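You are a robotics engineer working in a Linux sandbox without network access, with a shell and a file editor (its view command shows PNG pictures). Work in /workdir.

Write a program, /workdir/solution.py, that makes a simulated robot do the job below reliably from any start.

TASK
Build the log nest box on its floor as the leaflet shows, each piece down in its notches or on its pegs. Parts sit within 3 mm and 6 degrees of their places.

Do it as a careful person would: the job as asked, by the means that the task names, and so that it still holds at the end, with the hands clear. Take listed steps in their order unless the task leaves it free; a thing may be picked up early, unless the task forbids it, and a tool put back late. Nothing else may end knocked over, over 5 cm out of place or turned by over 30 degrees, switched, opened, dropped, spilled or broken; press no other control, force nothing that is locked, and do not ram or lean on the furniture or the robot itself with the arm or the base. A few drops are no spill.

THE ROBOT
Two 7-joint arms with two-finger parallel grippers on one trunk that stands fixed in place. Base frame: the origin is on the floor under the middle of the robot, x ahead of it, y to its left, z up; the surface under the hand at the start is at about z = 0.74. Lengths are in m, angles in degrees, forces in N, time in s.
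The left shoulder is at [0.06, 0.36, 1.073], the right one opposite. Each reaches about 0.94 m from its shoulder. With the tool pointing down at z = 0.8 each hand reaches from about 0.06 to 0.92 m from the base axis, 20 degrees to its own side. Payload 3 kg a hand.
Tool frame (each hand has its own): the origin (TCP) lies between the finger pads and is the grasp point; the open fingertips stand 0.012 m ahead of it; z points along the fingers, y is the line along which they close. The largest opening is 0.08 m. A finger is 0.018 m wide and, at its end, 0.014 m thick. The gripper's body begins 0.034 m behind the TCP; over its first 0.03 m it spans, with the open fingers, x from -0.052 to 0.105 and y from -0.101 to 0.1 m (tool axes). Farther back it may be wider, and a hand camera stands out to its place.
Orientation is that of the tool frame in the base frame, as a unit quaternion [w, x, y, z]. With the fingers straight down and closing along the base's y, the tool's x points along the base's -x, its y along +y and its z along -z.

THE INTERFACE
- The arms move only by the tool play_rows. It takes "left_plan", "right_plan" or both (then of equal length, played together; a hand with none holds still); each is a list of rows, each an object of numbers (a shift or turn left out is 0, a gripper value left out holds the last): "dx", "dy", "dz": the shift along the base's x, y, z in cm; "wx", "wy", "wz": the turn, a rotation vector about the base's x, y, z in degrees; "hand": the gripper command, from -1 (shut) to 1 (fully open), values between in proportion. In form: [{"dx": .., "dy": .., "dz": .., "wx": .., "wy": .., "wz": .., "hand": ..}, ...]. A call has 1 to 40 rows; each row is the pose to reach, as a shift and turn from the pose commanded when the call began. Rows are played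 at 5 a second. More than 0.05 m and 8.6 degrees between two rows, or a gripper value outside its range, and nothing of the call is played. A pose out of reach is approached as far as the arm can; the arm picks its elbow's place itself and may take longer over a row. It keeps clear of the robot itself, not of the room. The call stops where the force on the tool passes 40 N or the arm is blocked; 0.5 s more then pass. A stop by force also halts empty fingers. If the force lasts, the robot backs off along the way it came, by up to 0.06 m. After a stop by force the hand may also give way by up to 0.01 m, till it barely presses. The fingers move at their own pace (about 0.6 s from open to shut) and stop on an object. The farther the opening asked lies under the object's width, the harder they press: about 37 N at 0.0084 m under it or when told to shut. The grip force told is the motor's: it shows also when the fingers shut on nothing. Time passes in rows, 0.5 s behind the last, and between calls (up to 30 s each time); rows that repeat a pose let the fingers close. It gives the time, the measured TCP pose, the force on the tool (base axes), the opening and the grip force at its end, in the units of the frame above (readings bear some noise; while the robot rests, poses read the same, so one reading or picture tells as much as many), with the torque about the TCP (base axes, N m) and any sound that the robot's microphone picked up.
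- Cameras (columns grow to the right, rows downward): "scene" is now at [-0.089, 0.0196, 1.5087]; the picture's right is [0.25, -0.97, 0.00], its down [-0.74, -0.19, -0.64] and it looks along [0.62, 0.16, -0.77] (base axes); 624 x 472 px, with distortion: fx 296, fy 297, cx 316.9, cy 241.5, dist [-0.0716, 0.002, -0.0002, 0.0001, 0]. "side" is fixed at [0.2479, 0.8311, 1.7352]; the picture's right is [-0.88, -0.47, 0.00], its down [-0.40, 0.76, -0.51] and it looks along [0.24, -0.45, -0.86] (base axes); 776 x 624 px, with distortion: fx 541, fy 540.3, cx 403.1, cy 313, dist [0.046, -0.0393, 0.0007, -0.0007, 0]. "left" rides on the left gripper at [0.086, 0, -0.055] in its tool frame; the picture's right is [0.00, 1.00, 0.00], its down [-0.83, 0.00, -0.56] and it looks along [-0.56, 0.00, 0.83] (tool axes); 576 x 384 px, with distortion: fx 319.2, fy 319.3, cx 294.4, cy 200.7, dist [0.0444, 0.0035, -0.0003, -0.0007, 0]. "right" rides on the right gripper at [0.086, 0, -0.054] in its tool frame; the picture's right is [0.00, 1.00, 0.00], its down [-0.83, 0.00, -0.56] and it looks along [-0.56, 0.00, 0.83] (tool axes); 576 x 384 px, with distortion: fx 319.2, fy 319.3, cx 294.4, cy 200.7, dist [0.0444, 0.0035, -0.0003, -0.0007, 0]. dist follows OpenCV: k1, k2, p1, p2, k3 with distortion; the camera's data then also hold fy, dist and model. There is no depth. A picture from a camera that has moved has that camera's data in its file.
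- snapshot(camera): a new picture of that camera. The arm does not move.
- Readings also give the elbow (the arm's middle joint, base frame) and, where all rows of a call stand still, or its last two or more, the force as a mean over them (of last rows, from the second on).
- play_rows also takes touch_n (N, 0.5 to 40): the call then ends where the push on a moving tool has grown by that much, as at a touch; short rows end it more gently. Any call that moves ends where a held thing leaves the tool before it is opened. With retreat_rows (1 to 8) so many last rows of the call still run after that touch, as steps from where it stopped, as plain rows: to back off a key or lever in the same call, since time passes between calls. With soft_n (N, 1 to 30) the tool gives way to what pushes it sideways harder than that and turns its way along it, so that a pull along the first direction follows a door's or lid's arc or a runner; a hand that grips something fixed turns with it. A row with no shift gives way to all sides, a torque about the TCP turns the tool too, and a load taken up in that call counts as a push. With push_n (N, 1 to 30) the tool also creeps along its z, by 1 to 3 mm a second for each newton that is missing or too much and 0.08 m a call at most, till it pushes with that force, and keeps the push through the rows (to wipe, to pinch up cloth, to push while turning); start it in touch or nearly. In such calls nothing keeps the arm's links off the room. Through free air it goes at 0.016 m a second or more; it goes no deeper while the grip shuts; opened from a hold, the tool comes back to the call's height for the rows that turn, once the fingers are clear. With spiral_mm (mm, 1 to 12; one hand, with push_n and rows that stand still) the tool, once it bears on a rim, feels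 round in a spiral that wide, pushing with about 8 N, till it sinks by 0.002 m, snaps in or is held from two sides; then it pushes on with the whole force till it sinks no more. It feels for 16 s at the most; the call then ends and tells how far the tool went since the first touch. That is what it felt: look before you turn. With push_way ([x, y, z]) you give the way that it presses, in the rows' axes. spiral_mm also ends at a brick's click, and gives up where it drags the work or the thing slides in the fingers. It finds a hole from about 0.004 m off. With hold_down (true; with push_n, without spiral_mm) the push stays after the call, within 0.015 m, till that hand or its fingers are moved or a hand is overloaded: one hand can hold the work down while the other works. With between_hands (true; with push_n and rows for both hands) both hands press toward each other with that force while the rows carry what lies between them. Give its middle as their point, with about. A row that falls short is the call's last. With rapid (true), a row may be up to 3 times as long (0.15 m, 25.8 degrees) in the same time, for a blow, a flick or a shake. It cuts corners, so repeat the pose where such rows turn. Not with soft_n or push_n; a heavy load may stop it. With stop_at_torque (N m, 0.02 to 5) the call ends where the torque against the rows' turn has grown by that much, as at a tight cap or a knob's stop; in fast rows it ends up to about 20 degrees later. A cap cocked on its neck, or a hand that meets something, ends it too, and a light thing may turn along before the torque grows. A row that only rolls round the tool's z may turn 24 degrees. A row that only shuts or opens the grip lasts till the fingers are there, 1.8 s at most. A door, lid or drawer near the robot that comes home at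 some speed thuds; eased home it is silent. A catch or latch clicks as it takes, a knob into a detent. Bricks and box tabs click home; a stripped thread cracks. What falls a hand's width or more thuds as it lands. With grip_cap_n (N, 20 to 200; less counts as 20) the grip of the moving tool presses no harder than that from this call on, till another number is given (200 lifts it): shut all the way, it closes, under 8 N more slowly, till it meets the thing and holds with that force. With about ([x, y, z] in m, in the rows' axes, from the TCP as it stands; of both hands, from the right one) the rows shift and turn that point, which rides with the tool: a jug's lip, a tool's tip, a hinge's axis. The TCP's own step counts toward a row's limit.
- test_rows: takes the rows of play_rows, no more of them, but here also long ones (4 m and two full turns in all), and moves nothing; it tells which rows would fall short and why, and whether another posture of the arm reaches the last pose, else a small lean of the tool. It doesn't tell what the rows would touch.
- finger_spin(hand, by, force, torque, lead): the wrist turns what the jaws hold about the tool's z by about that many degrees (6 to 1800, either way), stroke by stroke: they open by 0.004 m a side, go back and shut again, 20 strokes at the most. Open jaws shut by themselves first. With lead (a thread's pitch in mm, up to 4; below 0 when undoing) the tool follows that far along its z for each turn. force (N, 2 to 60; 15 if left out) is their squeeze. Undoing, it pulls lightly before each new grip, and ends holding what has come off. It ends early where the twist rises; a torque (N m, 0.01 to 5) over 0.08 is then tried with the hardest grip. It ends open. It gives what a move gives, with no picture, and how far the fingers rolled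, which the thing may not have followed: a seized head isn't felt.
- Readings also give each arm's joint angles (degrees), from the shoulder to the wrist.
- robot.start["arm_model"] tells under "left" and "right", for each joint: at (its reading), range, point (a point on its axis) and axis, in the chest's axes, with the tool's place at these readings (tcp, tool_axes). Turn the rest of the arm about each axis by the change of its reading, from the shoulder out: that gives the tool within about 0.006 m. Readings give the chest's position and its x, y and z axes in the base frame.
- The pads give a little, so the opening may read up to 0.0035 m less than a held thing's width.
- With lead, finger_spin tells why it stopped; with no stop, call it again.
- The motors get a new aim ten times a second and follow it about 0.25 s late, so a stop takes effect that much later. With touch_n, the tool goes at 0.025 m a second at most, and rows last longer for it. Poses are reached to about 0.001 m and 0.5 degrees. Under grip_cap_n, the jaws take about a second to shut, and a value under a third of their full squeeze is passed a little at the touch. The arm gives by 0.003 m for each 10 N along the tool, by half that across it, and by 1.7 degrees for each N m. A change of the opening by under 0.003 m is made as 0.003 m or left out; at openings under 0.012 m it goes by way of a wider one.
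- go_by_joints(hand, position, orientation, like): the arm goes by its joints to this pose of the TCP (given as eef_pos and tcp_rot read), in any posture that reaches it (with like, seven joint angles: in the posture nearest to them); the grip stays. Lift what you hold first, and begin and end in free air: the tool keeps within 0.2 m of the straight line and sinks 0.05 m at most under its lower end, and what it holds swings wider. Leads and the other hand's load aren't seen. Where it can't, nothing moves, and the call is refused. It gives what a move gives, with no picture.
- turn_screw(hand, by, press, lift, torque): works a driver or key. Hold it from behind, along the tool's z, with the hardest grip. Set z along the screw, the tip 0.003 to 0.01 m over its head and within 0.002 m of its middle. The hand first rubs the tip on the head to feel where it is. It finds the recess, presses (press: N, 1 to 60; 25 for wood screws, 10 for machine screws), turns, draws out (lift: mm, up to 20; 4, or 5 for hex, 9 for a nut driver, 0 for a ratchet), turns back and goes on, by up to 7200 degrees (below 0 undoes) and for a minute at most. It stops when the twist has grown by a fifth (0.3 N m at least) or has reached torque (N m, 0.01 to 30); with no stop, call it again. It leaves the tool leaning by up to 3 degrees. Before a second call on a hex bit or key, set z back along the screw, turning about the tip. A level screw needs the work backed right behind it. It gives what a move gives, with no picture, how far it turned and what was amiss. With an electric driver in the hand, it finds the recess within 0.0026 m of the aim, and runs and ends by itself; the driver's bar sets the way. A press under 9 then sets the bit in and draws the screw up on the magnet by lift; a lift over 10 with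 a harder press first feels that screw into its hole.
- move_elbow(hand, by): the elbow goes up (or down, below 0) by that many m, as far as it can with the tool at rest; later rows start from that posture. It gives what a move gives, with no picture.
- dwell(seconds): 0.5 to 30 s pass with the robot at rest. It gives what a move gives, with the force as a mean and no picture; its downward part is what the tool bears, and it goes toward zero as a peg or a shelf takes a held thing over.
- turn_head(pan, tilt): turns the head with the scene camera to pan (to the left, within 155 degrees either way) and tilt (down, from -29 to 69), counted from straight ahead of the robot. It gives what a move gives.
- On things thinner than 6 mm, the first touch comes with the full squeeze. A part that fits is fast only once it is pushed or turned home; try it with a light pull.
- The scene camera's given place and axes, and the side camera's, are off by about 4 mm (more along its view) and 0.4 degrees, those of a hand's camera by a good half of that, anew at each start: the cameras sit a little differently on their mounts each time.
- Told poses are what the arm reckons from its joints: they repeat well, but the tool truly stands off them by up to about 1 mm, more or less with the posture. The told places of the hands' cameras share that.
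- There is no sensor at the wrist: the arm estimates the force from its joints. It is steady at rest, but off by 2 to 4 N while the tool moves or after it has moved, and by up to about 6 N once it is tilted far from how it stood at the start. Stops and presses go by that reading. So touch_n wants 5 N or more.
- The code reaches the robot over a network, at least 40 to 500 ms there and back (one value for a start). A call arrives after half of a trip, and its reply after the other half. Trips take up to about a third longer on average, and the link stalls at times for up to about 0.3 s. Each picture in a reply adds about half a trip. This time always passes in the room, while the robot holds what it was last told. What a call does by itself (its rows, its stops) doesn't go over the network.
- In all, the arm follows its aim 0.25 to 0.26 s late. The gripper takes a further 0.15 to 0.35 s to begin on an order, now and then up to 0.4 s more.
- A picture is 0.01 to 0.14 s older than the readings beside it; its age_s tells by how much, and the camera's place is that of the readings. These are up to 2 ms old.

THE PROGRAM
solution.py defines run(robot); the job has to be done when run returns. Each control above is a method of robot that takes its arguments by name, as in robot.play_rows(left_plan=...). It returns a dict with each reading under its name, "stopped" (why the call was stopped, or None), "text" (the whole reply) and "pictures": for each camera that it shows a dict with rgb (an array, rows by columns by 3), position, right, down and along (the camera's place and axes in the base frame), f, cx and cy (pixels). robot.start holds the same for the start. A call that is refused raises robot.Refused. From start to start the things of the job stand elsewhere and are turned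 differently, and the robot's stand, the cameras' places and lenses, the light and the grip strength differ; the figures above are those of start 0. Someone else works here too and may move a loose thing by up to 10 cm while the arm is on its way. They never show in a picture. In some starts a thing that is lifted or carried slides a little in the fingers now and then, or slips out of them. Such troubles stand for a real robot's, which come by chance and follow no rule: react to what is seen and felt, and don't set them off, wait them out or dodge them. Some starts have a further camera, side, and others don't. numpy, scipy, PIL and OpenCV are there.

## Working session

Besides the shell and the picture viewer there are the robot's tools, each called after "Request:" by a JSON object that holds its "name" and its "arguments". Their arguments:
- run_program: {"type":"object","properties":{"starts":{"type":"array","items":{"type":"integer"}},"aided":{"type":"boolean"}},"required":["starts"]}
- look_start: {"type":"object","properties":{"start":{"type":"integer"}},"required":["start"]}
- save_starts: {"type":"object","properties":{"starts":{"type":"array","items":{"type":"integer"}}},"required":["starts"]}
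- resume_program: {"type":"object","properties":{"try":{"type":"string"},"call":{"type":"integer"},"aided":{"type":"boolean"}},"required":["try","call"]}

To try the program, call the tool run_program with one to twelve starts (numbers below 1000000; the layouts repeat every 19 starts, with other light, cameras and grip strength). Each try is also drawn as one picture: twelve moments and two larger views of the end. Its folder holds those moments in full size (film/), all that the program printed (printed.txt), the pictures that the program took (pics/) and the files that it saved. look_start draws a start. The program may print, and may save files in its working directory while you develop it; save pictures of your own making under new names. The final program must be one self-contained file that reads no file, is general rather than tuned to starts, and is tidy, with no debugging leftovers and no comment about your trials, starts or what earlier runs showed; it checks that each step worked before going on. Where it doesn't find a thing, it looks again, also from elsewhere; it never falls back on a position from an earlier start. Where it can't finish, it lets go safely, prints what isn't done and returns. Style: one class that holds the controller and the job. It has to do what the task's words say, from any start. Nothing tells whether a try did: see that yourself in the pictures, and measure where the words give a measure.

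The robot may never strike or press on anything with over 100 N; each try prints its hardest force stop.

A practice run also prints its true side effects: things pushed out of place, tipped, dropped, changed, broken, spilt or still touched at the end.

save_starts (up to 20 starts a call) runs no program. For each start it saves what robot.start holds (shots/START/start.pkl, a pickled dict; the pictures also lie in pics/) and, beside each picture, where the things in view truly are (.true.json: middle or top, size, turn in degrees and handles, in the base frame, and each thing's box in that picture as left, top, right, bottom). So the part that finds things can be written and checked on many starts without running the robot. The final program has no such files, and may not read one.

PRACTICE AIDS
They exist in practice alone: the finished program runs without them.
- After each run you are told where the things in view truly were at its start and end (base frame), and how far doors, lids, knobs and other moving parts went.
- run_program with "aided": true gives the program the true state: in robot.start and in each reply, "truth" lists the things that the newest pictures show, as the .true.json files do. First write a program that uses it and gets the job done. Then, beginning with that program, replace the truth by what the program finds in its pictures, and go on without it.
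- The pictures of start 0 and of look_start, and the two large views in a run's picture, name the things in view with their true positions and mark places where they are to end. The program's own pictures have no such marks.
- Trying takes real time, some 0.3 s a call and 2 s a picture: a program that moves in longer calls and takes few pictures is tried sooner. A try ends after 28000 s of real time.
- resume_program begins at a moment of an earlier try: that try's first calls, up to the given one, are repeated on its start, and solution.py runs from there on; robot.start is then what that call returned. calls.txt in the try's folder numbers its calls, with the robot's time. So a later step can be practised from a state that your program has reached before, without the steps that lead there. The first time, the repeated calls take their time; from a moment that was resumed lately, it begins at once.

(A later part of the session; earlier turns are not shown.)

View /workdir/v/sc0.png

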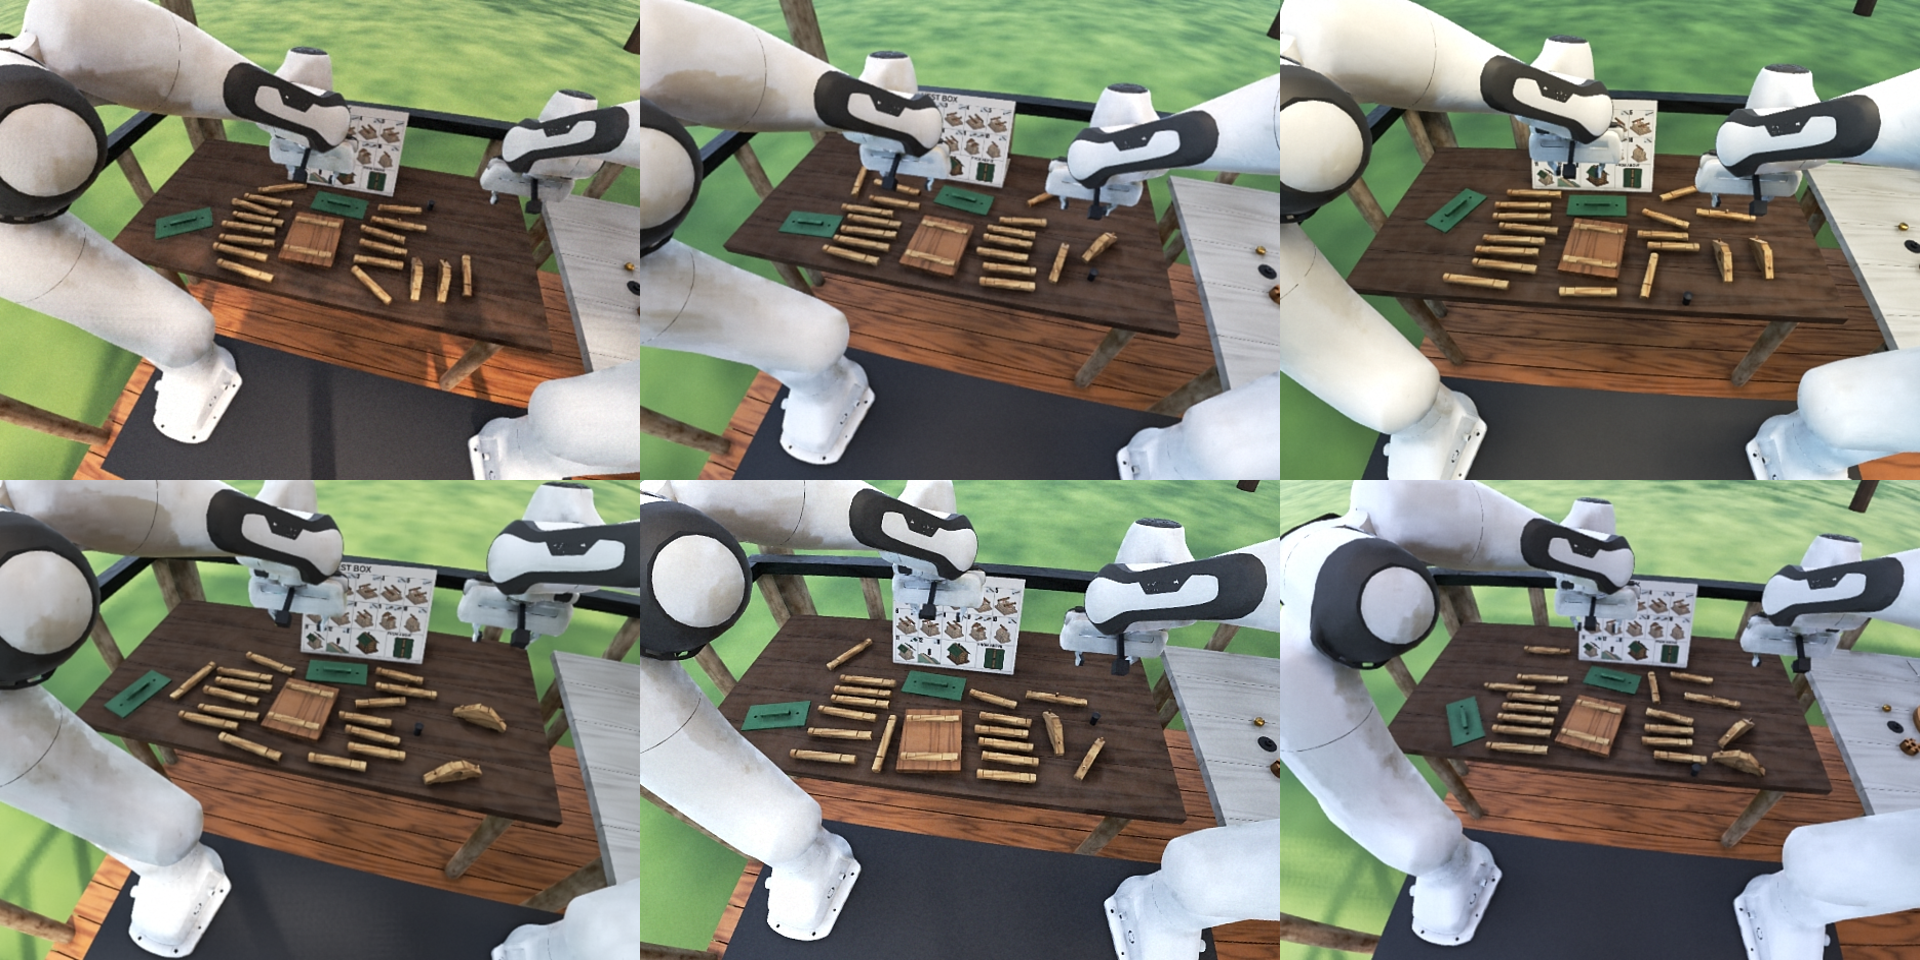

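View /workdir/v/sc6.png

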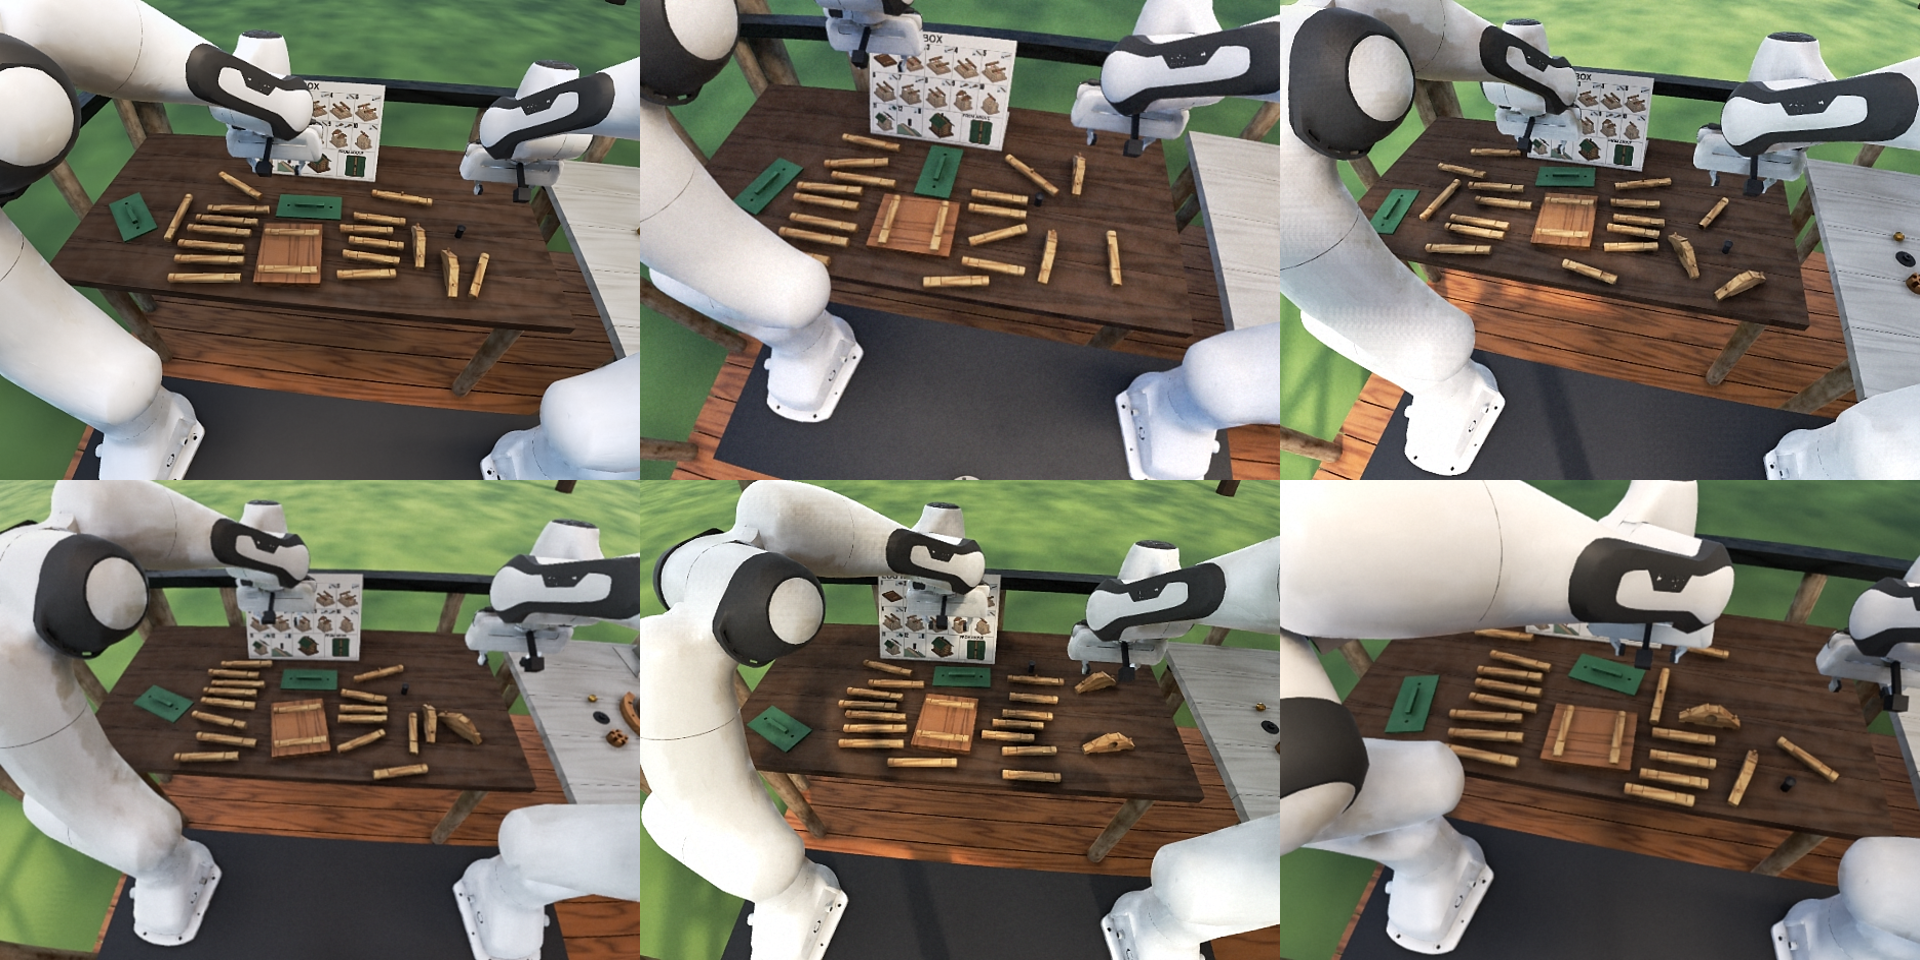

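View /workdir/v/sc12.png

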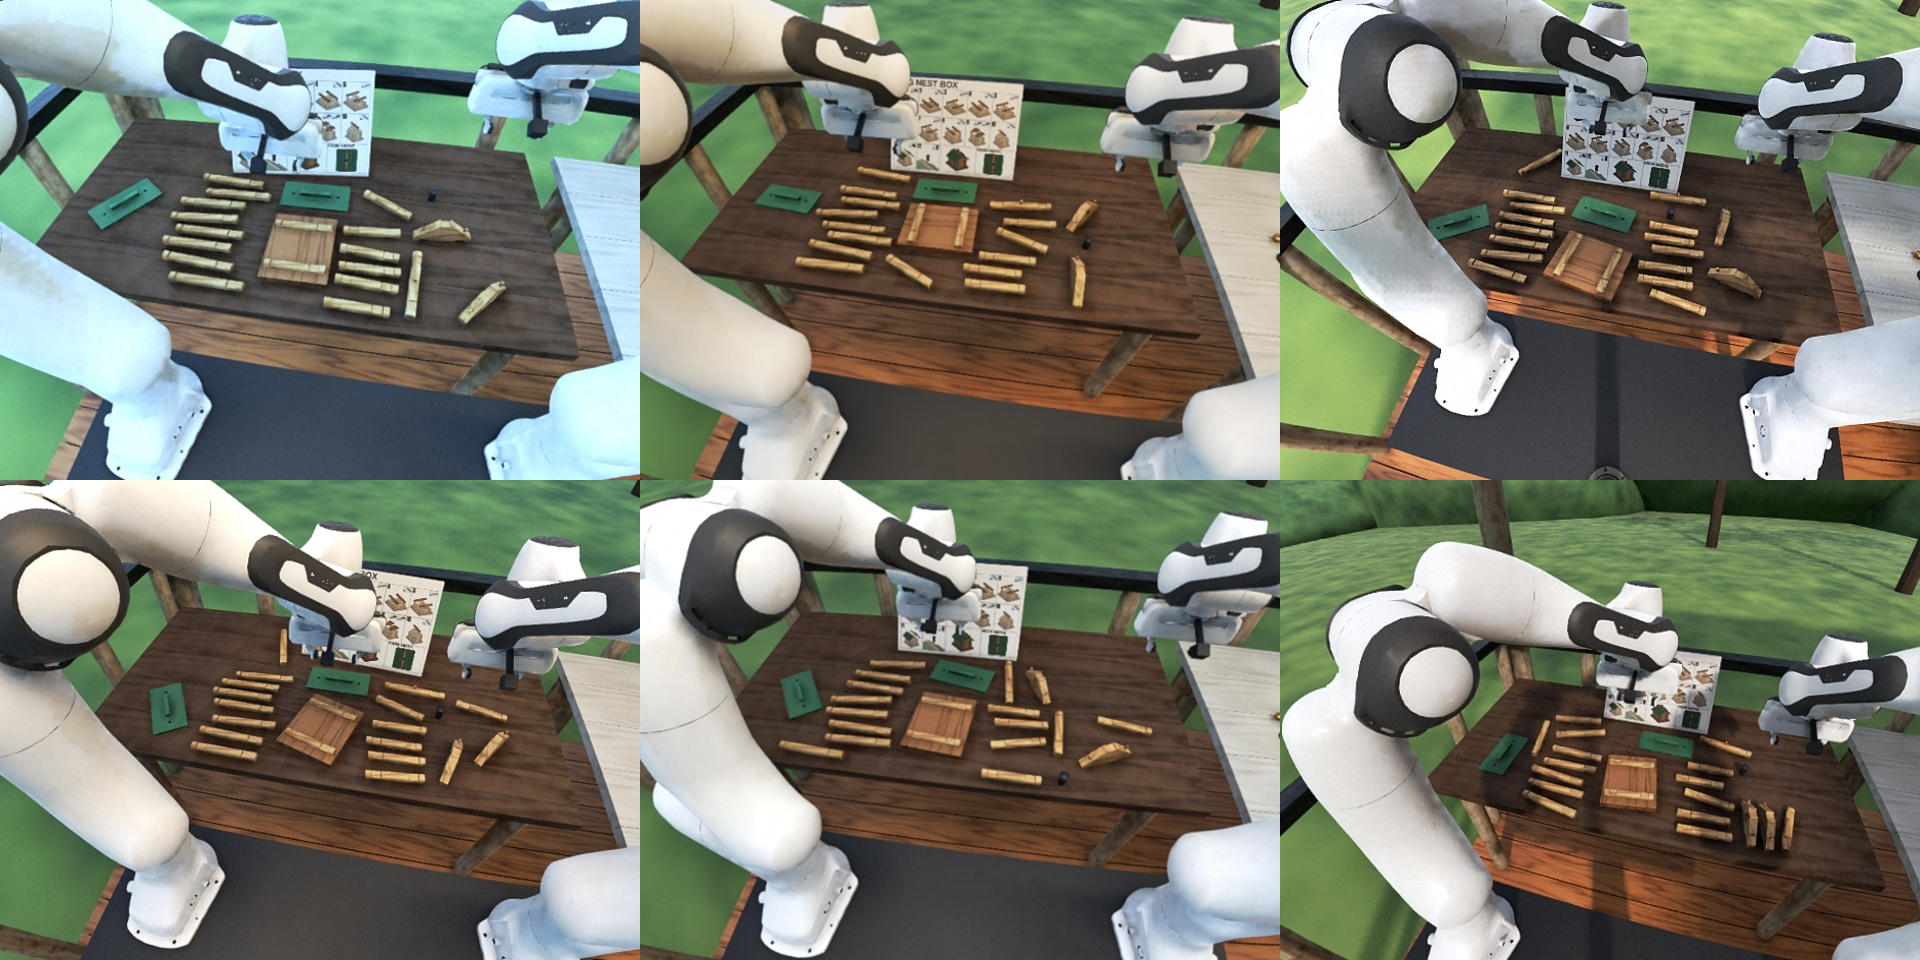

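```bash
cd /workdir; mkdir -p dev; cat > dev/geo.py <<'E'
import numpy as np, cv2, json, pickle
from PIL import Image
def load(png):
    d=json.load(open(png[:-4]+'.json')); d={k:(np.array(v) if isinstance(v,list) else v) for k,v in d.items()}
    d['rgb']=np.array(Image.open(png).convert('RGB')); return d
def K(c): return np.array([[c['f'],0,c['cx']],[0,c.get('fy',c['f']),c['cy']],[0,0,1.]])
def Rm(c): return np.array([c['right'],c['down'],c['along']],float)
def proj(c,P):
    P=np.atleast_2d(np.asarray(P,float)); q=(P-c['position'])@Rm(c).T
    x=q[:,0]/q[:,2]; y=q[:,1]/q[:,2]; k1,k2,p1,p2,k3=c.get('dist',np.zeros(5)); r=x*x+y*y
    g=1+r*(k1+r*(k2+r*k3))
    return np.c_[c['f']*(x*g+2*p1*x*y+p2*(r+2*x*x))+c['cx'], c.get('fy',c['f'])*(y*g+p1*(r+2*y*y)+2*p2*x*y)+c['cy']]
def ray(c,uv):
    uv=np.atleast_2d(np.asarray(uv,float))
    n=cv2.undistortPoints(uv[:,None,:],K(c),np.asarray(c['dist'],float))[:,0]
    d=np.c_[n,np.ones(len(n))]@Rm(c); return d/np.linalg.norm(d,axis=1,keepdims=True)
def onz(c,uv,z):
    d=ray(c,uv); return c['position']+d*((z-c['position'][2])/d[:,2])[:,None]
def tri(obs):
    A=np.zeros((3,3));b=np.zeros(3)
    for c,uv in obs:
        d=ray(c,uv)[0]; M=np.eye(3)-np.outer(d,d); A+=M; b+=M@c['position']
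    return np.linalg.solve(A,b)
E
python3 -c "
import sys; sys.path.insert(0,'dev')
from geo import *
a=load('shots/0/pics/000_scene.png'); b=load('shots/0/pics/000_side.png')
print(onz(a,[[384,192]],.745), onz(b,[[252,291],[349,183]],.745))
print(tri([(a,[399,112]),(b,[287,56])]))
"
```

```text
[[ 0.83301114 -0.01114229  0.745     ]] [[0.84056705 0.41692737 0.745     ]
 [0.81908127 0.04370938 0.745     ]]
[ 0.97989075 -0.00803736  1.00104001]
```

Request:
{"name": "look_start", "arguments": {"start": 7}}

```text
time: 0.0
left_eef_pos: [0.6086, 0.3324, 1.0627]
left_tcp_rot: [-0.001, -0.001, 1.0, 0.0]
left_force: [0.0, 0.0, 0.0]
left_moment: [0.0, 0.0, 0.0]
left_width: 0.08
left_gripper_force: 0.0
left_joint angles: [2.9, 0.8, 0.0, 118.8, 0.0, 60.4, 3.0]
left_elbow: [0.1469, 0.3559, 1.388]
right_eef_pos: [0.4887, -0.1825, 1.026]
right_tcp_rot: [0.0, -0.001, 1.0, 0.0]
right_force: [0.0, 0.0, 0.0]
right_moment: [0.0, 0.0, 0.0]
right_width: 0.08
right_gripper_force: 0.1
right_joint angles: [16.2, -11.2, 6.1, 138.2, 1.5, 52.9, 21.3]
right_elbow: [0.0761, -0.3459, 1.3991]
chest position: [-0.0001, 0.0, 1.0729]
chest axes: [[1.0, 0.0004, 0.0], [-0.0004, 1.0, 0.0], [0.0, 0.0, 1.0]]
head pan, tilt: [10.1, 58.1]
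pictures: runs/002_start7/pics/000_scene.png, runs/002_start7/pics/000_right.png, runs/002_start7/pics/000_left.png, runs/002_start7/pics/000_side.png
```

```bash
cd /workdir; cat > dev/base.py <<'E'
import numpy as np, cv2, time, pickle
from scipy.spatial.transform import Rotation as Rot
DOWN=Rot.from_quat([0,1,0,0])
CAMP=np.array([0.086,0,-0.055])
def q2r(q): return Rot.from_quat([q[1],q[2],q[3],q[0]])
class B:
    def __init__(s,robot):
        s.r=robot; s.last=robot.start
        s.p={h:np.array(robot.start[h+'_eef_pos'],float) for h in ('left','right')}
        s.R={h:q2r(robot.start[h+'_tcp_rot']) for h in ('left','right')}
    def rows(s,h,p,R,hand=None,step=0.045,astep=8.0,hold=0):
        d=np.asarray(p,float)-s.p[h]; w=(R*s.R[h].inv()).as_rotvec(degrees=True)
        n=max(1,int(np.ceil(max(np.linalg.norm(d)/step,np.linalg.norm(w)/astep))))
        out=[]
        for i in list(range(1,n+1))+[n]*hold:
            t=i/n; r=dict(dx=d[0]*t*100,dy=d[1]*t*100,dz=d[2]*t*100,wx=w[0]*t,wy=w[1]*t,wz=w[2]*t)
            if hand is not None: r['hand']=hand
            out.append({k:float(v) for k,v in r.items()})
        return out
    def move(s,h,p,R=None,hand=None,step=0.045,astep=8.0,hold=0,**kw):
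        R=R if R is not None else s.R[h]
        o=s.r.play_rows(**{h+'_plan':s.rows(h,p,R,hand,step,astep,hold)},**kw)
        s.last=o
        if o['stopped']:
            s.p[h]=np.array(o[h+'_eef_pos']); s.R[h]=q2r(o[h+'_tcp_rot']); print('STOP',o['stopped'])
        else: s.p[h]=np.array(p,float); s.R[h]=R
        e=np.array(o[h+'_eef_pos'])-p
        print(h,'t=%.1f'%o['time'],np.round(p,4),'err mm',np.round(e*1000,1),'rot',np.round((q2r(o[h+'_tcp_rot'])*R.inv()).as_rotvec(degrees=True),2),'F',o[h+'_force'],'w',o[h+'_width'],list(o.get('pictures',{}) or {}))
        return o
    def cam_to(s,h,c,R,**kw):
        return s.move(h,np.asarray(c)-R.apply(CAMP),R,**kw)
def ori(yaw=0,pitch=0):
    return Rot.from_euler('z',yaw,degrees=True)*Rot.from_euler('y',-pitch,degrees=True)*DOWN
E
cat dev/base.py > solution.py; cat >> solution.py <<'E'
def run(robot):
    b=B(robot)
    print(list(robot.start.keys())); print(robot.start.get('truth'))
    R=ori(0,31)
    n=np.array([-np.cos(np.radians(25)),0,np.sin(np.radians(25))]); up=np.array([np.sin(np.radians(25)),0,np.cos(np.radians(25))])
    c0=np.array([0.83,0.22,0.745])
    o=b.cam_to('left',c0+up*0.2+n*0.32,R,hold=1)
    print(o['text']); print(o.keys())
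    o=robot.snapshot(camera='left'); print(o['text']); print(o.keys())
    for u in (0.27,0.18,0.10):
        for y in (0.12,0,-0.12):
            b.cam_to('left',c0+up*u+n*0.15+[0,y,0],R,hold=1)
            robot.snapshot(camera='left')
    b.cam_to('left',c0+up*0.2+n*0.32,R,hold=1)
E
```

```text
(no output)
```

Request:
{"name": "run_program", "arguments": {"starts": [0], "aided": true}}

```text
start 0: the program ran to its end; ended at 23 s after 21 calls; force stops 0; side effects: none; picture: runs/003_start0/film.png
truly, at the start (base frame, m): nest box floor middle [0.543, 0.223, 0.755], turned -179.0 degrees; long notched log middle [0.367, 0.389, 0.751], turned -95.0 degrees; long notched log middle [0.431, 0.433, 0.751], turned -92.0 degrees; short notched log middle [0.413, 0.009, 0.751], turned 53.0 degrees; short notched log middle [0.758, -0.043, 0.751], turned -83.0 degrees; long notched log middle [0.482, 0.431, 0.751], turned -84.0 degrees; long notched log middle [0.538, 0.451, 0.751], turned -87.0 degrees; short notched log middle [0.5, 0.0, 0.751], turned 93.0 degrees; short notched log middle [0.562, -0.006, 0.751], turned -94.0 degrees; long notched log middle [0.585, 0.435, 0.751], turned -90.0 degrees; long notched log middle [0.636, 0.469, 0.751], turned 81.0 degrees; short notched log middle [0.513, -0.269, 0.751], turned -1.0 degrees; short notched log middle [0.621, 0.003, 0.751], turned -98.0 degrees; long notched log middle [0.685, 0.435, 0.751], turned -90.0 degrees; long notched log middle [0.767, 0.409, 0.751], turned 116.0 degrees; holed gable middle [0.468, -0.116, 0.771], turned -88.0 degrees
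truly, at the end (base frame, m): nest box floor middle [0.543, 0.223, 0.755], turned -179.0 degrees; long notched log middle [0.367, 0.389, 0.751], turned -95.0 degrees; long notched log middle [0.431, 0.433, 0.751], turned -92.0 degrees; short notched log middle [0.413, 0.009, 0.751], turned 53.0 degrees; short notched log middle [0.758, -0.043, 0.751], turned -83.0 degrees; long notched log middle [0.482, 0.431, 0.751], turned -84.0 degrees; long notched log middle [0.538, 0.451, 0.751], turned -87.0 degrees; short notched log middle [0.5, 0.0, 0.751], turned 93.0 degrees; short notched log middle [0.562, -0.006, 0.751], turned -94.0 degrees; long notched log middle [0.585, 0.435, 0.751], turned -90.0 degrees; long notched log middle [0.636, 0.469, 0.751], turned 81.0 degrees; short notched log middle [0.513, -0.269, 0.751], turned -1.0 degrees; short notched log middle [0.621, 0.003, 0.751], turned -98.0 degrees; long notched log middle [0.685, 0.435, 0.751], turned -90.0 degrees; long notched log middle [0.767, 0.409, 0.751], turned 116.0 degrees; holed gable middle [0.468, -0.116, 0.771], turned -88.0 degrees
74, 0.802]}]
left t=2.0 [0.7265 0.22   1.0586] err mm [-0.3  0.3 -0.2] rot [ 0.06  0.15 -0.22] F [1.1, 0.2, -0.8] w 0.08 []
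time: 2.0
left_eef_pos: [0.7262, 0.2203, 1.0584]
left_tcp_rot: [0.266, 0.002, 0.964, 0.0]
left_force: [1.1, 0.2, -0.8]
left_moment: [-0.04, -0.07, -0.21]
left_width: 0.08
left_gripper_force: 0.0
left_joint angles: [9.7, 12.3, 2.1, 115.4, -16.4, 22.9, 25.0]
left_elbow: [0.205, 0.332, 1.3642]
right_eef_pos: [0.5852, -0.3073, 0.9995]
right_tcp_rot: [0.001, 0.0, 1.0, 0.0]
right_force: [-2.0, 0.6, -0.1]
right_moment: [-0.18, -0.26, -0.05]
right_width: 0.08
right_gripper_force: 0.0
right_joint angles: [5.5, 1.5, 0.3, 128.1, -0.1, 50.4, 5.8]
right_elbow: [0.1502, -0.3509, 1.3869]
left joints allow a turn about the tool's z of: [260.0, -100.0]
chest position: [0.0, -0.0, 1.073]
chest axes: [[1.0, -0.0001, 0.0], [0.0001, 1.0, 0.0], [0.0, 0.0, 1.0]]
head pan, tilt: [14.6, 50.3]
dict_keys(['stopped', 'text', 'time', 'left_eef_pos', 'left_tcp_rot', 'left_force', 'left_moment', 'left_width', 'left_gripper_force', 'left_joint angles', 'left_elbow', 'right_eef_pos', 'right_tcp_rot', 'right_force', 'right_moment', 'right_width', 'right_gripper_force', 'right_joint angles', 'right_elbow', "left joints allow a turn about the tool's z of", 'chest position', 'chest axes', 'head pan, tilt', 'truth', 'pictures'])
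taken
dict_keys(['stopped', 'text', 'taken', 'truth', 'pictures'])
left t=4.1 [0.9102 0.34   1.0502] err mm [-0.3  0.2 -0.8] rot [ 0.06  0.26 -0.22] F [0.9, 1.5, 0.4] w 0.08 []
left t=5.7 [0.9102 0.22   1.0502] err mm [-0.1 -0.9  0.2] rot [-0.05  0.15 -0.25] F [1.2, 0.7, -0.1] w 0.08 []
left t=7.5 [0.9102 0.1    1.0502] err mm [-0.5  0.  -0.2] rot [-0.05  0.15 -0.25] F [1.5, 0.1, -0.6] w 0.08 []
left t=10.1 [0.8722 0.34   0.9687] err mm [ 0.   0.6 -0.5] rot [0.11 0.15 0.03] F [1.1, 0.8, 0.2] w 0.08 []
left t=11.9 [0.8722 0.22   0.9687] err mm [ 0.1  0.2 -0.1] rot [0.11 0.15 0.03] F [2.2, -0.4, -0.3] w 0.08 []
left t=13.6 [0.8722 0.1    0.9687] err mm [-0.4 -0.7  0.1] rot [0.11 0.15 0.03] F [1.1, 1.6, -0.5] w 0.08 []
left t=16.6 [0.8384 0.34   0.8962] err mm [-0.1  0.1  0.1] rot [ 0.14  0.15 -0.08] F [-0.3, -0.9, 0.6] w 0.08 []
left t=18.4 [0.8384 0.22   0.8962] err mm [ 0.2  0.4 -0.2] rot [0.11 0.15 0.03] F [1.1, 0.7, -1.0] w 0.08 []
left t=20.1 [0.8384 0.1    0.8962] err mm [-0.5  0.  -0.5] rot [0.11 0.15 0.03] F [1.1, 0.4, 0.0] w 0.08 []
left t=23.1 [0.7265 0.22   1.0586] err mm [ 0.5 -0.2 -0.4] rot [0.11 0.15 0.03] F [0.6, 0.1, -0.2] w 0.08 []
```

```bash
cd /workdir; ls runs/003_start0 runs/003_start0/pics; head -c 1500 runs/003_start0/printed.txt; head -30 runs/003_start0/calls.txt | cut -c1-200
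```

```text
runs/003_start0:
calls.txt
film
film.png
pics
printed.txt
solution.py

runs/003_start0/pics:
000_left.json
000_left.png
000_right.json
000_right.png
000_scene.json
000_scene.png
000_side.json
000_side.png
002_left.json
002_left.png
004_left.json
004_left.png
007_left.json
007_left.png
009_left.json
009_left.png
011_left.json
011_left.png
014_left.json
014_left.png
016_left.json
016_left.png
018_left.json
018_left.png
021_left.json
021_left.png
023_left.json
023_left.png
['stopped', 'text', 'time', 'left_eef_pos', 'left_tcp_rot', 'left_force', 'left_moment', 'left_width', 'left_gripper_force', 'left_joint angles', 'left_elbow', 'right_eef_pos', 'right_tcp_rot', 'right_force', 'right_moment', 'right_width', 'right_gripper_force', 'right_joint angles', 'right_elbow', 'chest position', 'chest axes', 'head pan, tilt', 'truth', 'pictures', 'arm_model']
[{'name': 'nest box floor', 'centre': [0.543, 0.223, 0.755], 'size': [0.21, 0.17, 0.031], 'yaw': -179.0, 'tilt': 0, 'foot_top_z': [0.74, 0.771]}, {'name': 'long notched log', 'centre': [0.367, 0.389, 0.751], 'size': [0.188, 0.022, 0.022], 'yaw': -95.0, 'tilt': 0, 'foot_top_z': [0.74, 0.762]}, {'name': 'long notched log', 'centre': [0.431, 0.433, 0.751], 'size': [0.188, 0.022, 0.022], 'yaw': -92.0, 'tilt': 0, 'foot_top_z': [0.74, 0.762]}, {'name': 'short notched log', 'centre': [0.413, 0.009, 0.751], 'size': [0.152, 0.022, 0.022], 'yaw': 53.0, 'tilt': 0, 'foot_top_z': [0.74, 0.762]}, {'name': 'short notched log', 'centre': [0.758, -0.043, 0.751], 'size': [0.152, 0.022, 0.022], 'yaw': -83.0, 'tilt': 0, 'foot_top_z': [0.74, 0.762]}, {'name': 'long notched log', 'centre': [0.482, 0.431, 0.751], 'size': [0.188, 0.022, 0.022], 'yaw': -84.0, 'tilt': 0, 'foot_top_z': [0.74, 0.762]}, {'name': 'long notched log', 'centre': [0.538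, 0.451, 0.751], 'size': [0.188, 0.022, 0.022], 'yaw': -87.0, 'tilt': 0, 'foot_top_z': [0.74, 0.762]}, {'name': 'short notched log', 'centre': [0.5, 0.0, 0.751], 'size': [0.152, 0.0221 2.0 s play_rows
2 2.2 s snapshot
3 4.1 s play_rows
4 4.2 s snapshot
5 5.7 s play_rows
6 5.9 s snapshot
7 7.5 s play_rows
8 7.7 s snapshot
9 10.1 s play_rows
10 10.2 s snapshot
11 11.9 s play_rows
12 12.1 s snapshot
13 13.6 s play_rows
14 13.7 s snapshot
15 16.6 s play_rows
16 16.7 s snapshot
17 18.4 s play_rows
18 18.6 s snapshot
19 20.1 s play_rows
20 20.2 s snapshot
21 23.1 s play_rows
```

View /workdir/runs/003_start0/film.png

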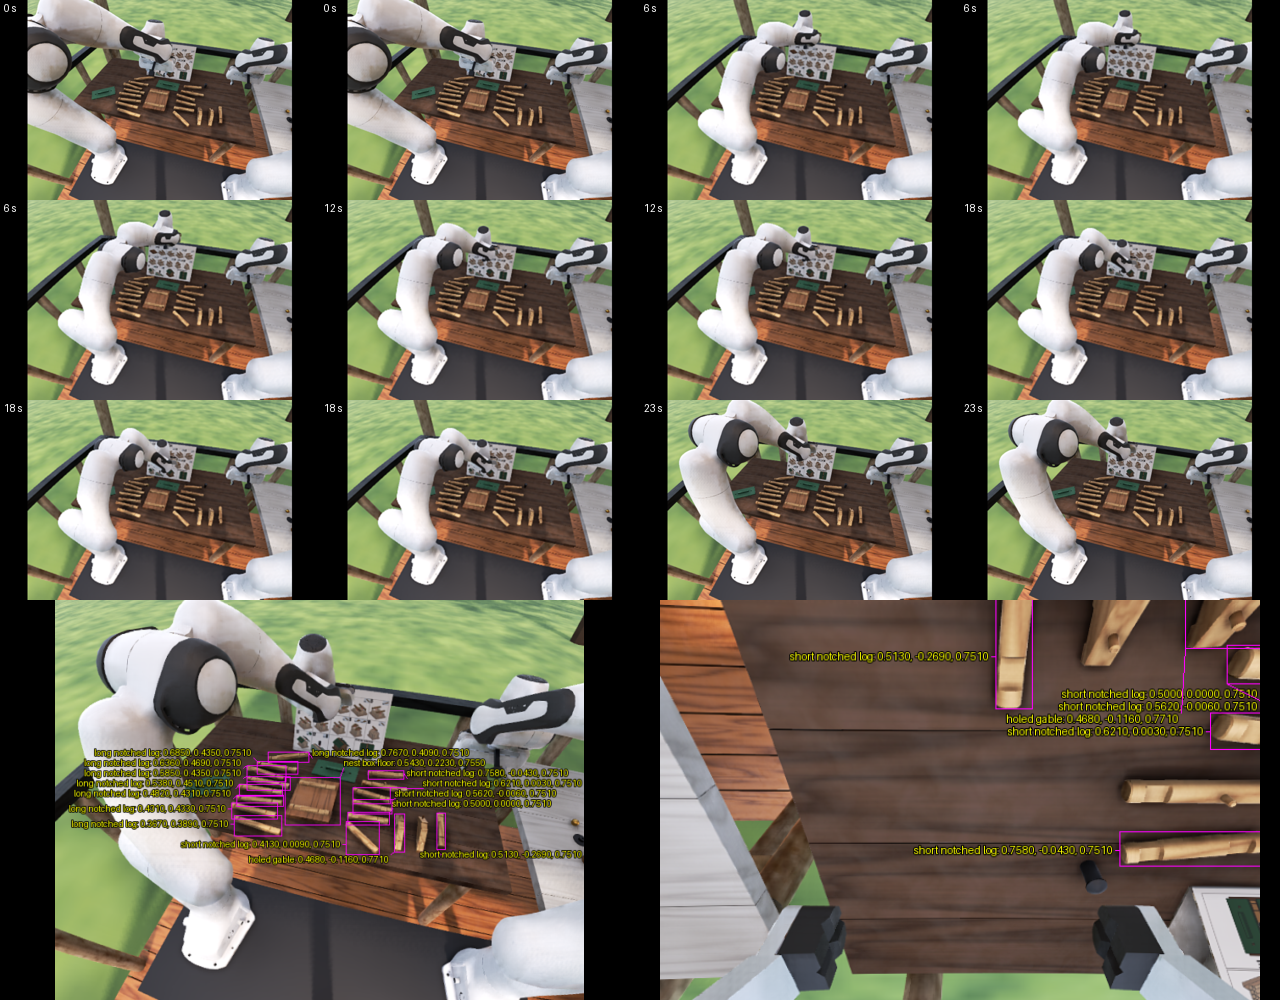

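```bash
cd /workdir; python3 -c "
from PIL import Image
n=['004','007','009','011','014','016','018','021','023']
M=Image.new('RGB',(3*576,3*384))
for j,k in enumerate(n): M.paste(Image.open(f'runs/003_start0/pics/{k}_left.png').rotate(180),((j%3)*576,(j//3)*384))
M.save('v/leaf.png')
Image.open('runs/003_start0/pics/002_left.png').rotate(180).resize((1728,1152),Image.BICUBIC).save('v/leaf0.png')
"
```

```text
(no output)
```

View /workdir/v/leaf0.png

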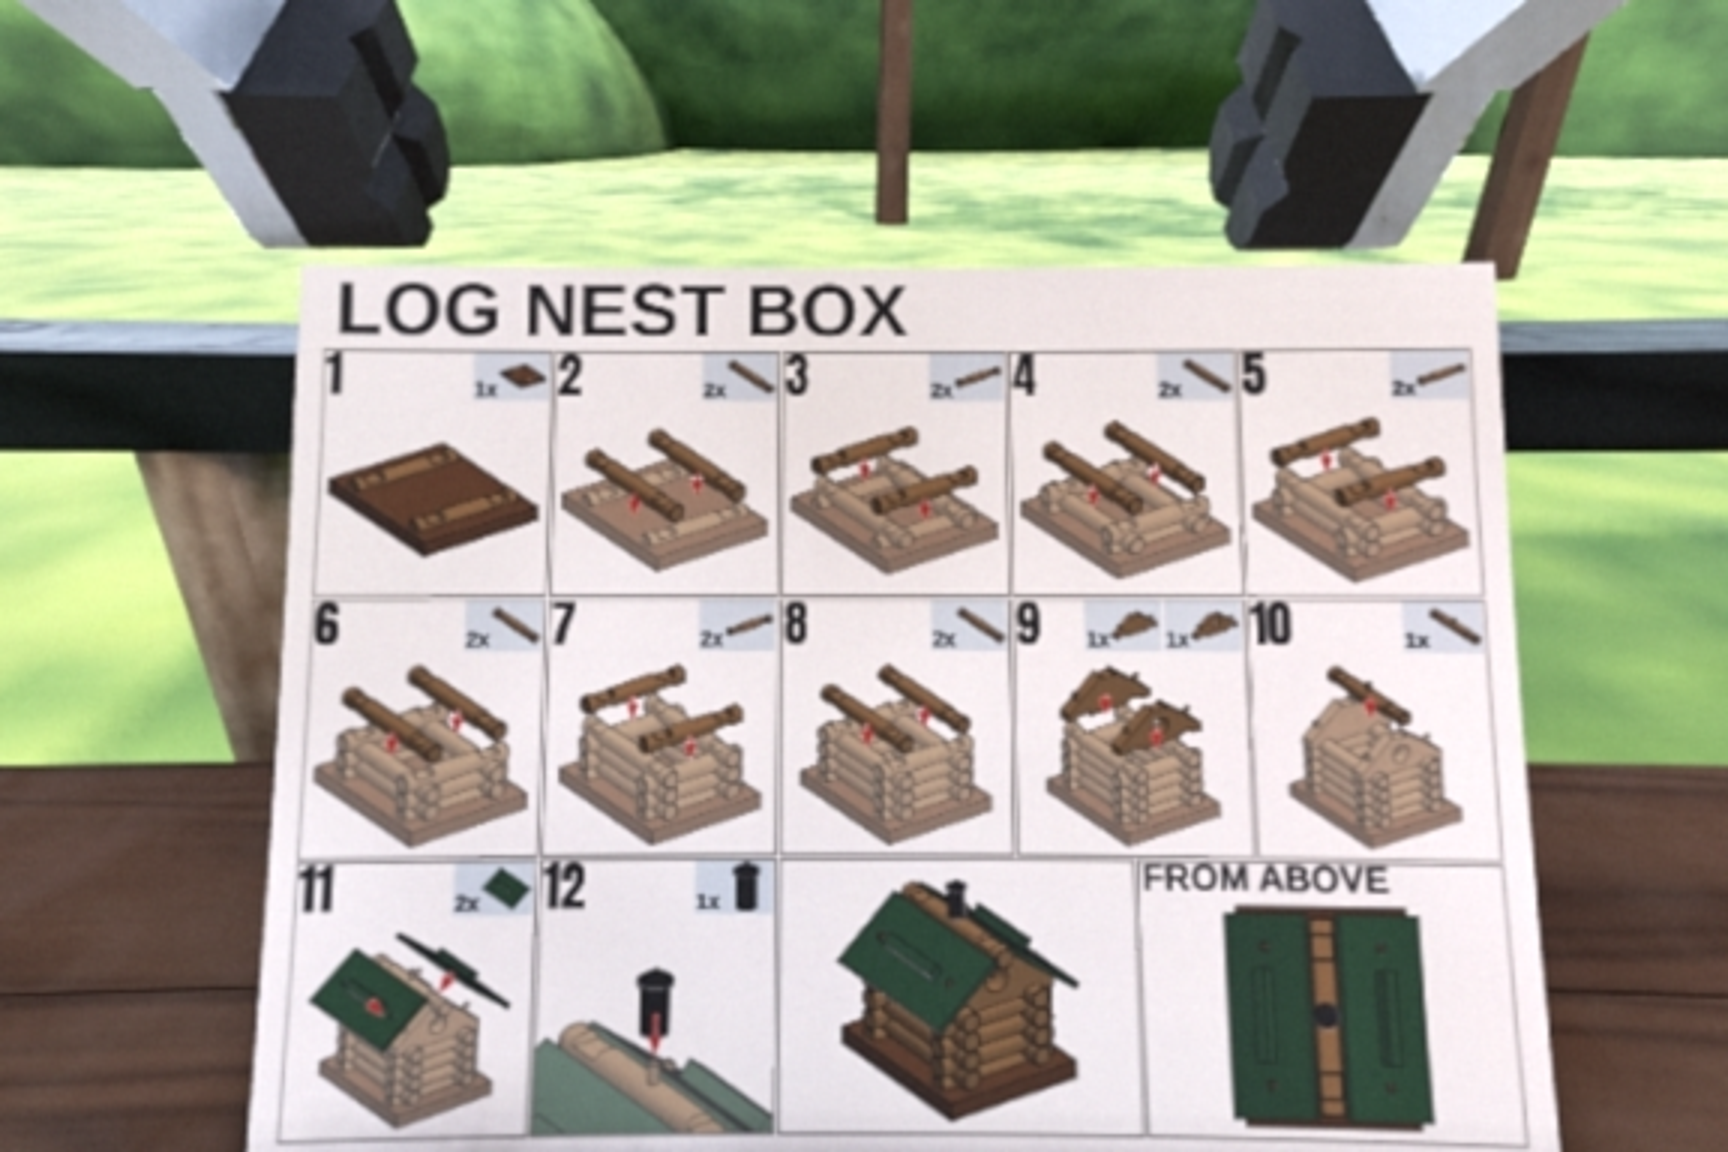

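View /workdir/v/leaf.png

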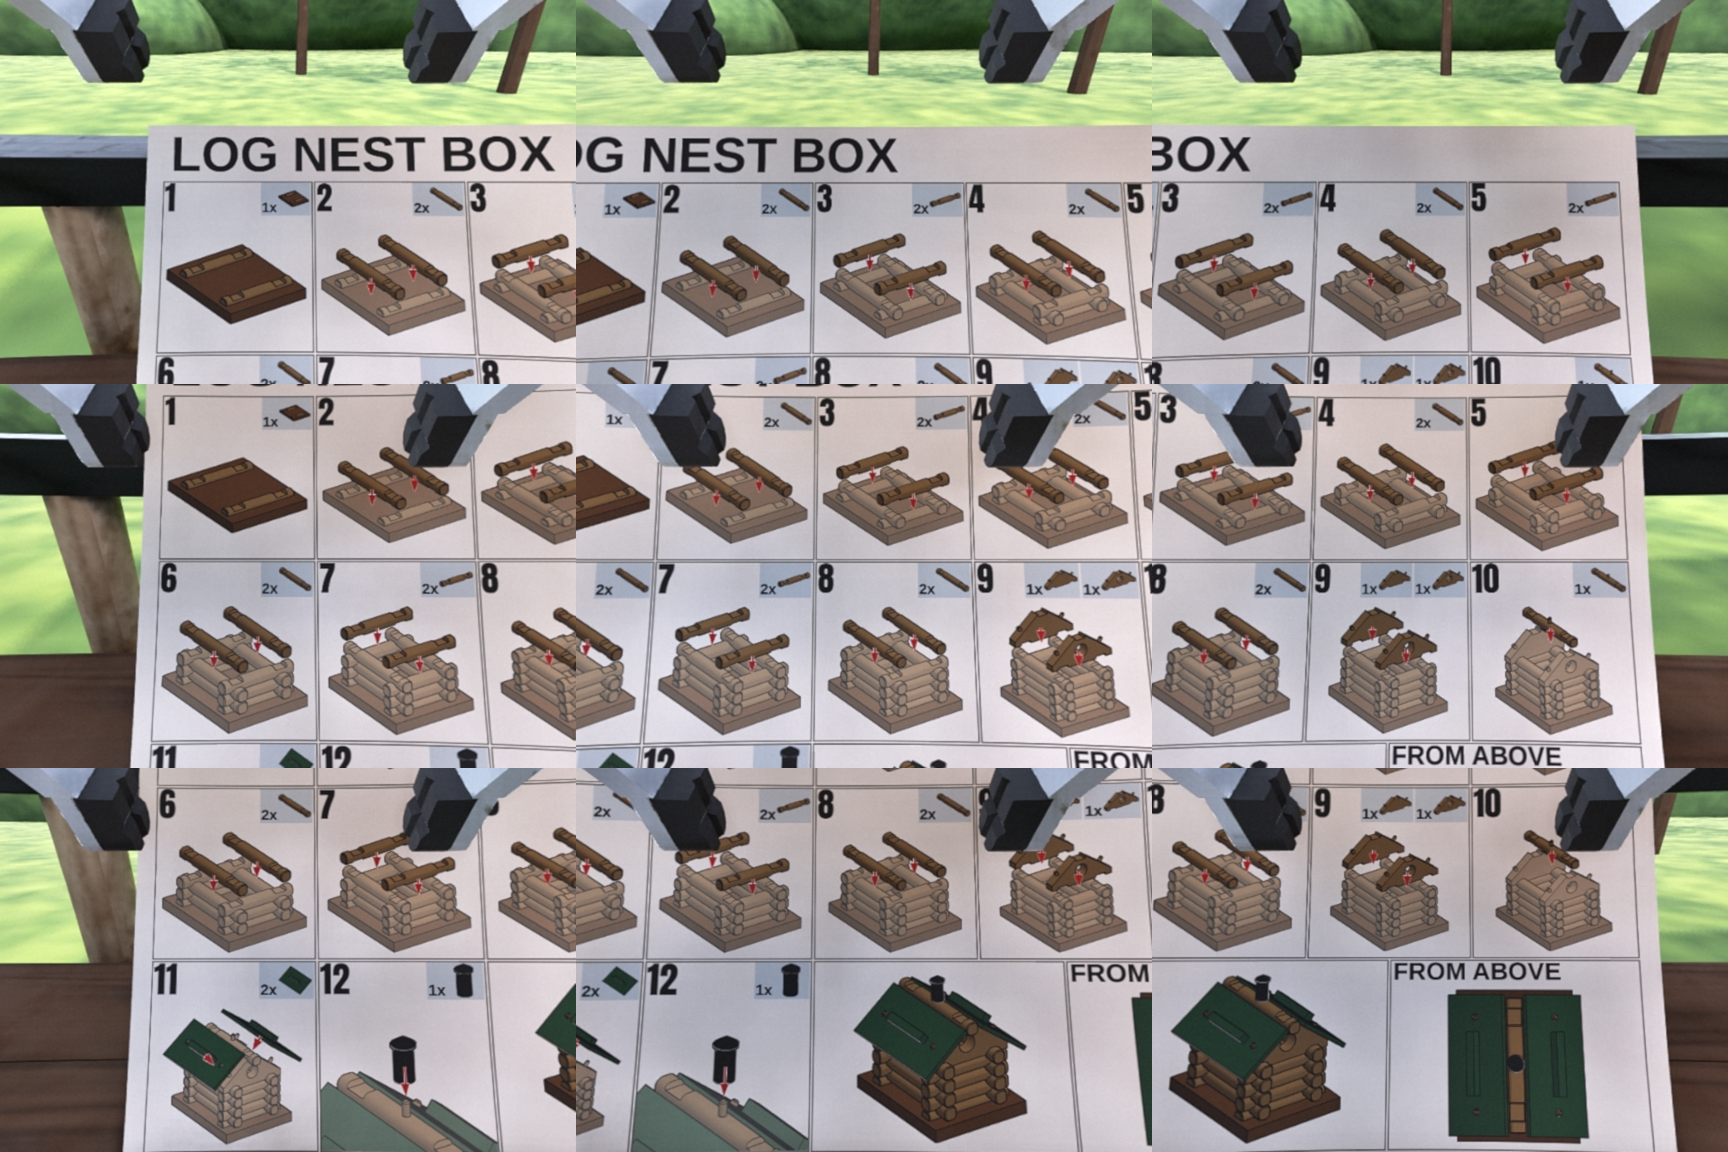

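```bash
cd /workdir; python3 -c "
from PIL import Image
def g(k): return Image.open(f'runs/003_start0/pics/{k}_left.png').rotate(180)
M=Image.new('RGB',(1800,1400),'white')
M.paste(g('016').crop((160,175,490,365)).resize((1320,760),Image.LANCZOS),(0,0))
M.paste(g('018').crop((0,190,160,384)).resize((480,582),Image.LANCZOS),(1320,0))
M.paste(g('023').crop((0,190,460,384)).resize((1518,640),Image.LANCZOS),(0,760))
M.save('v/leaf1.png')
"
```

```text
(no output)
```

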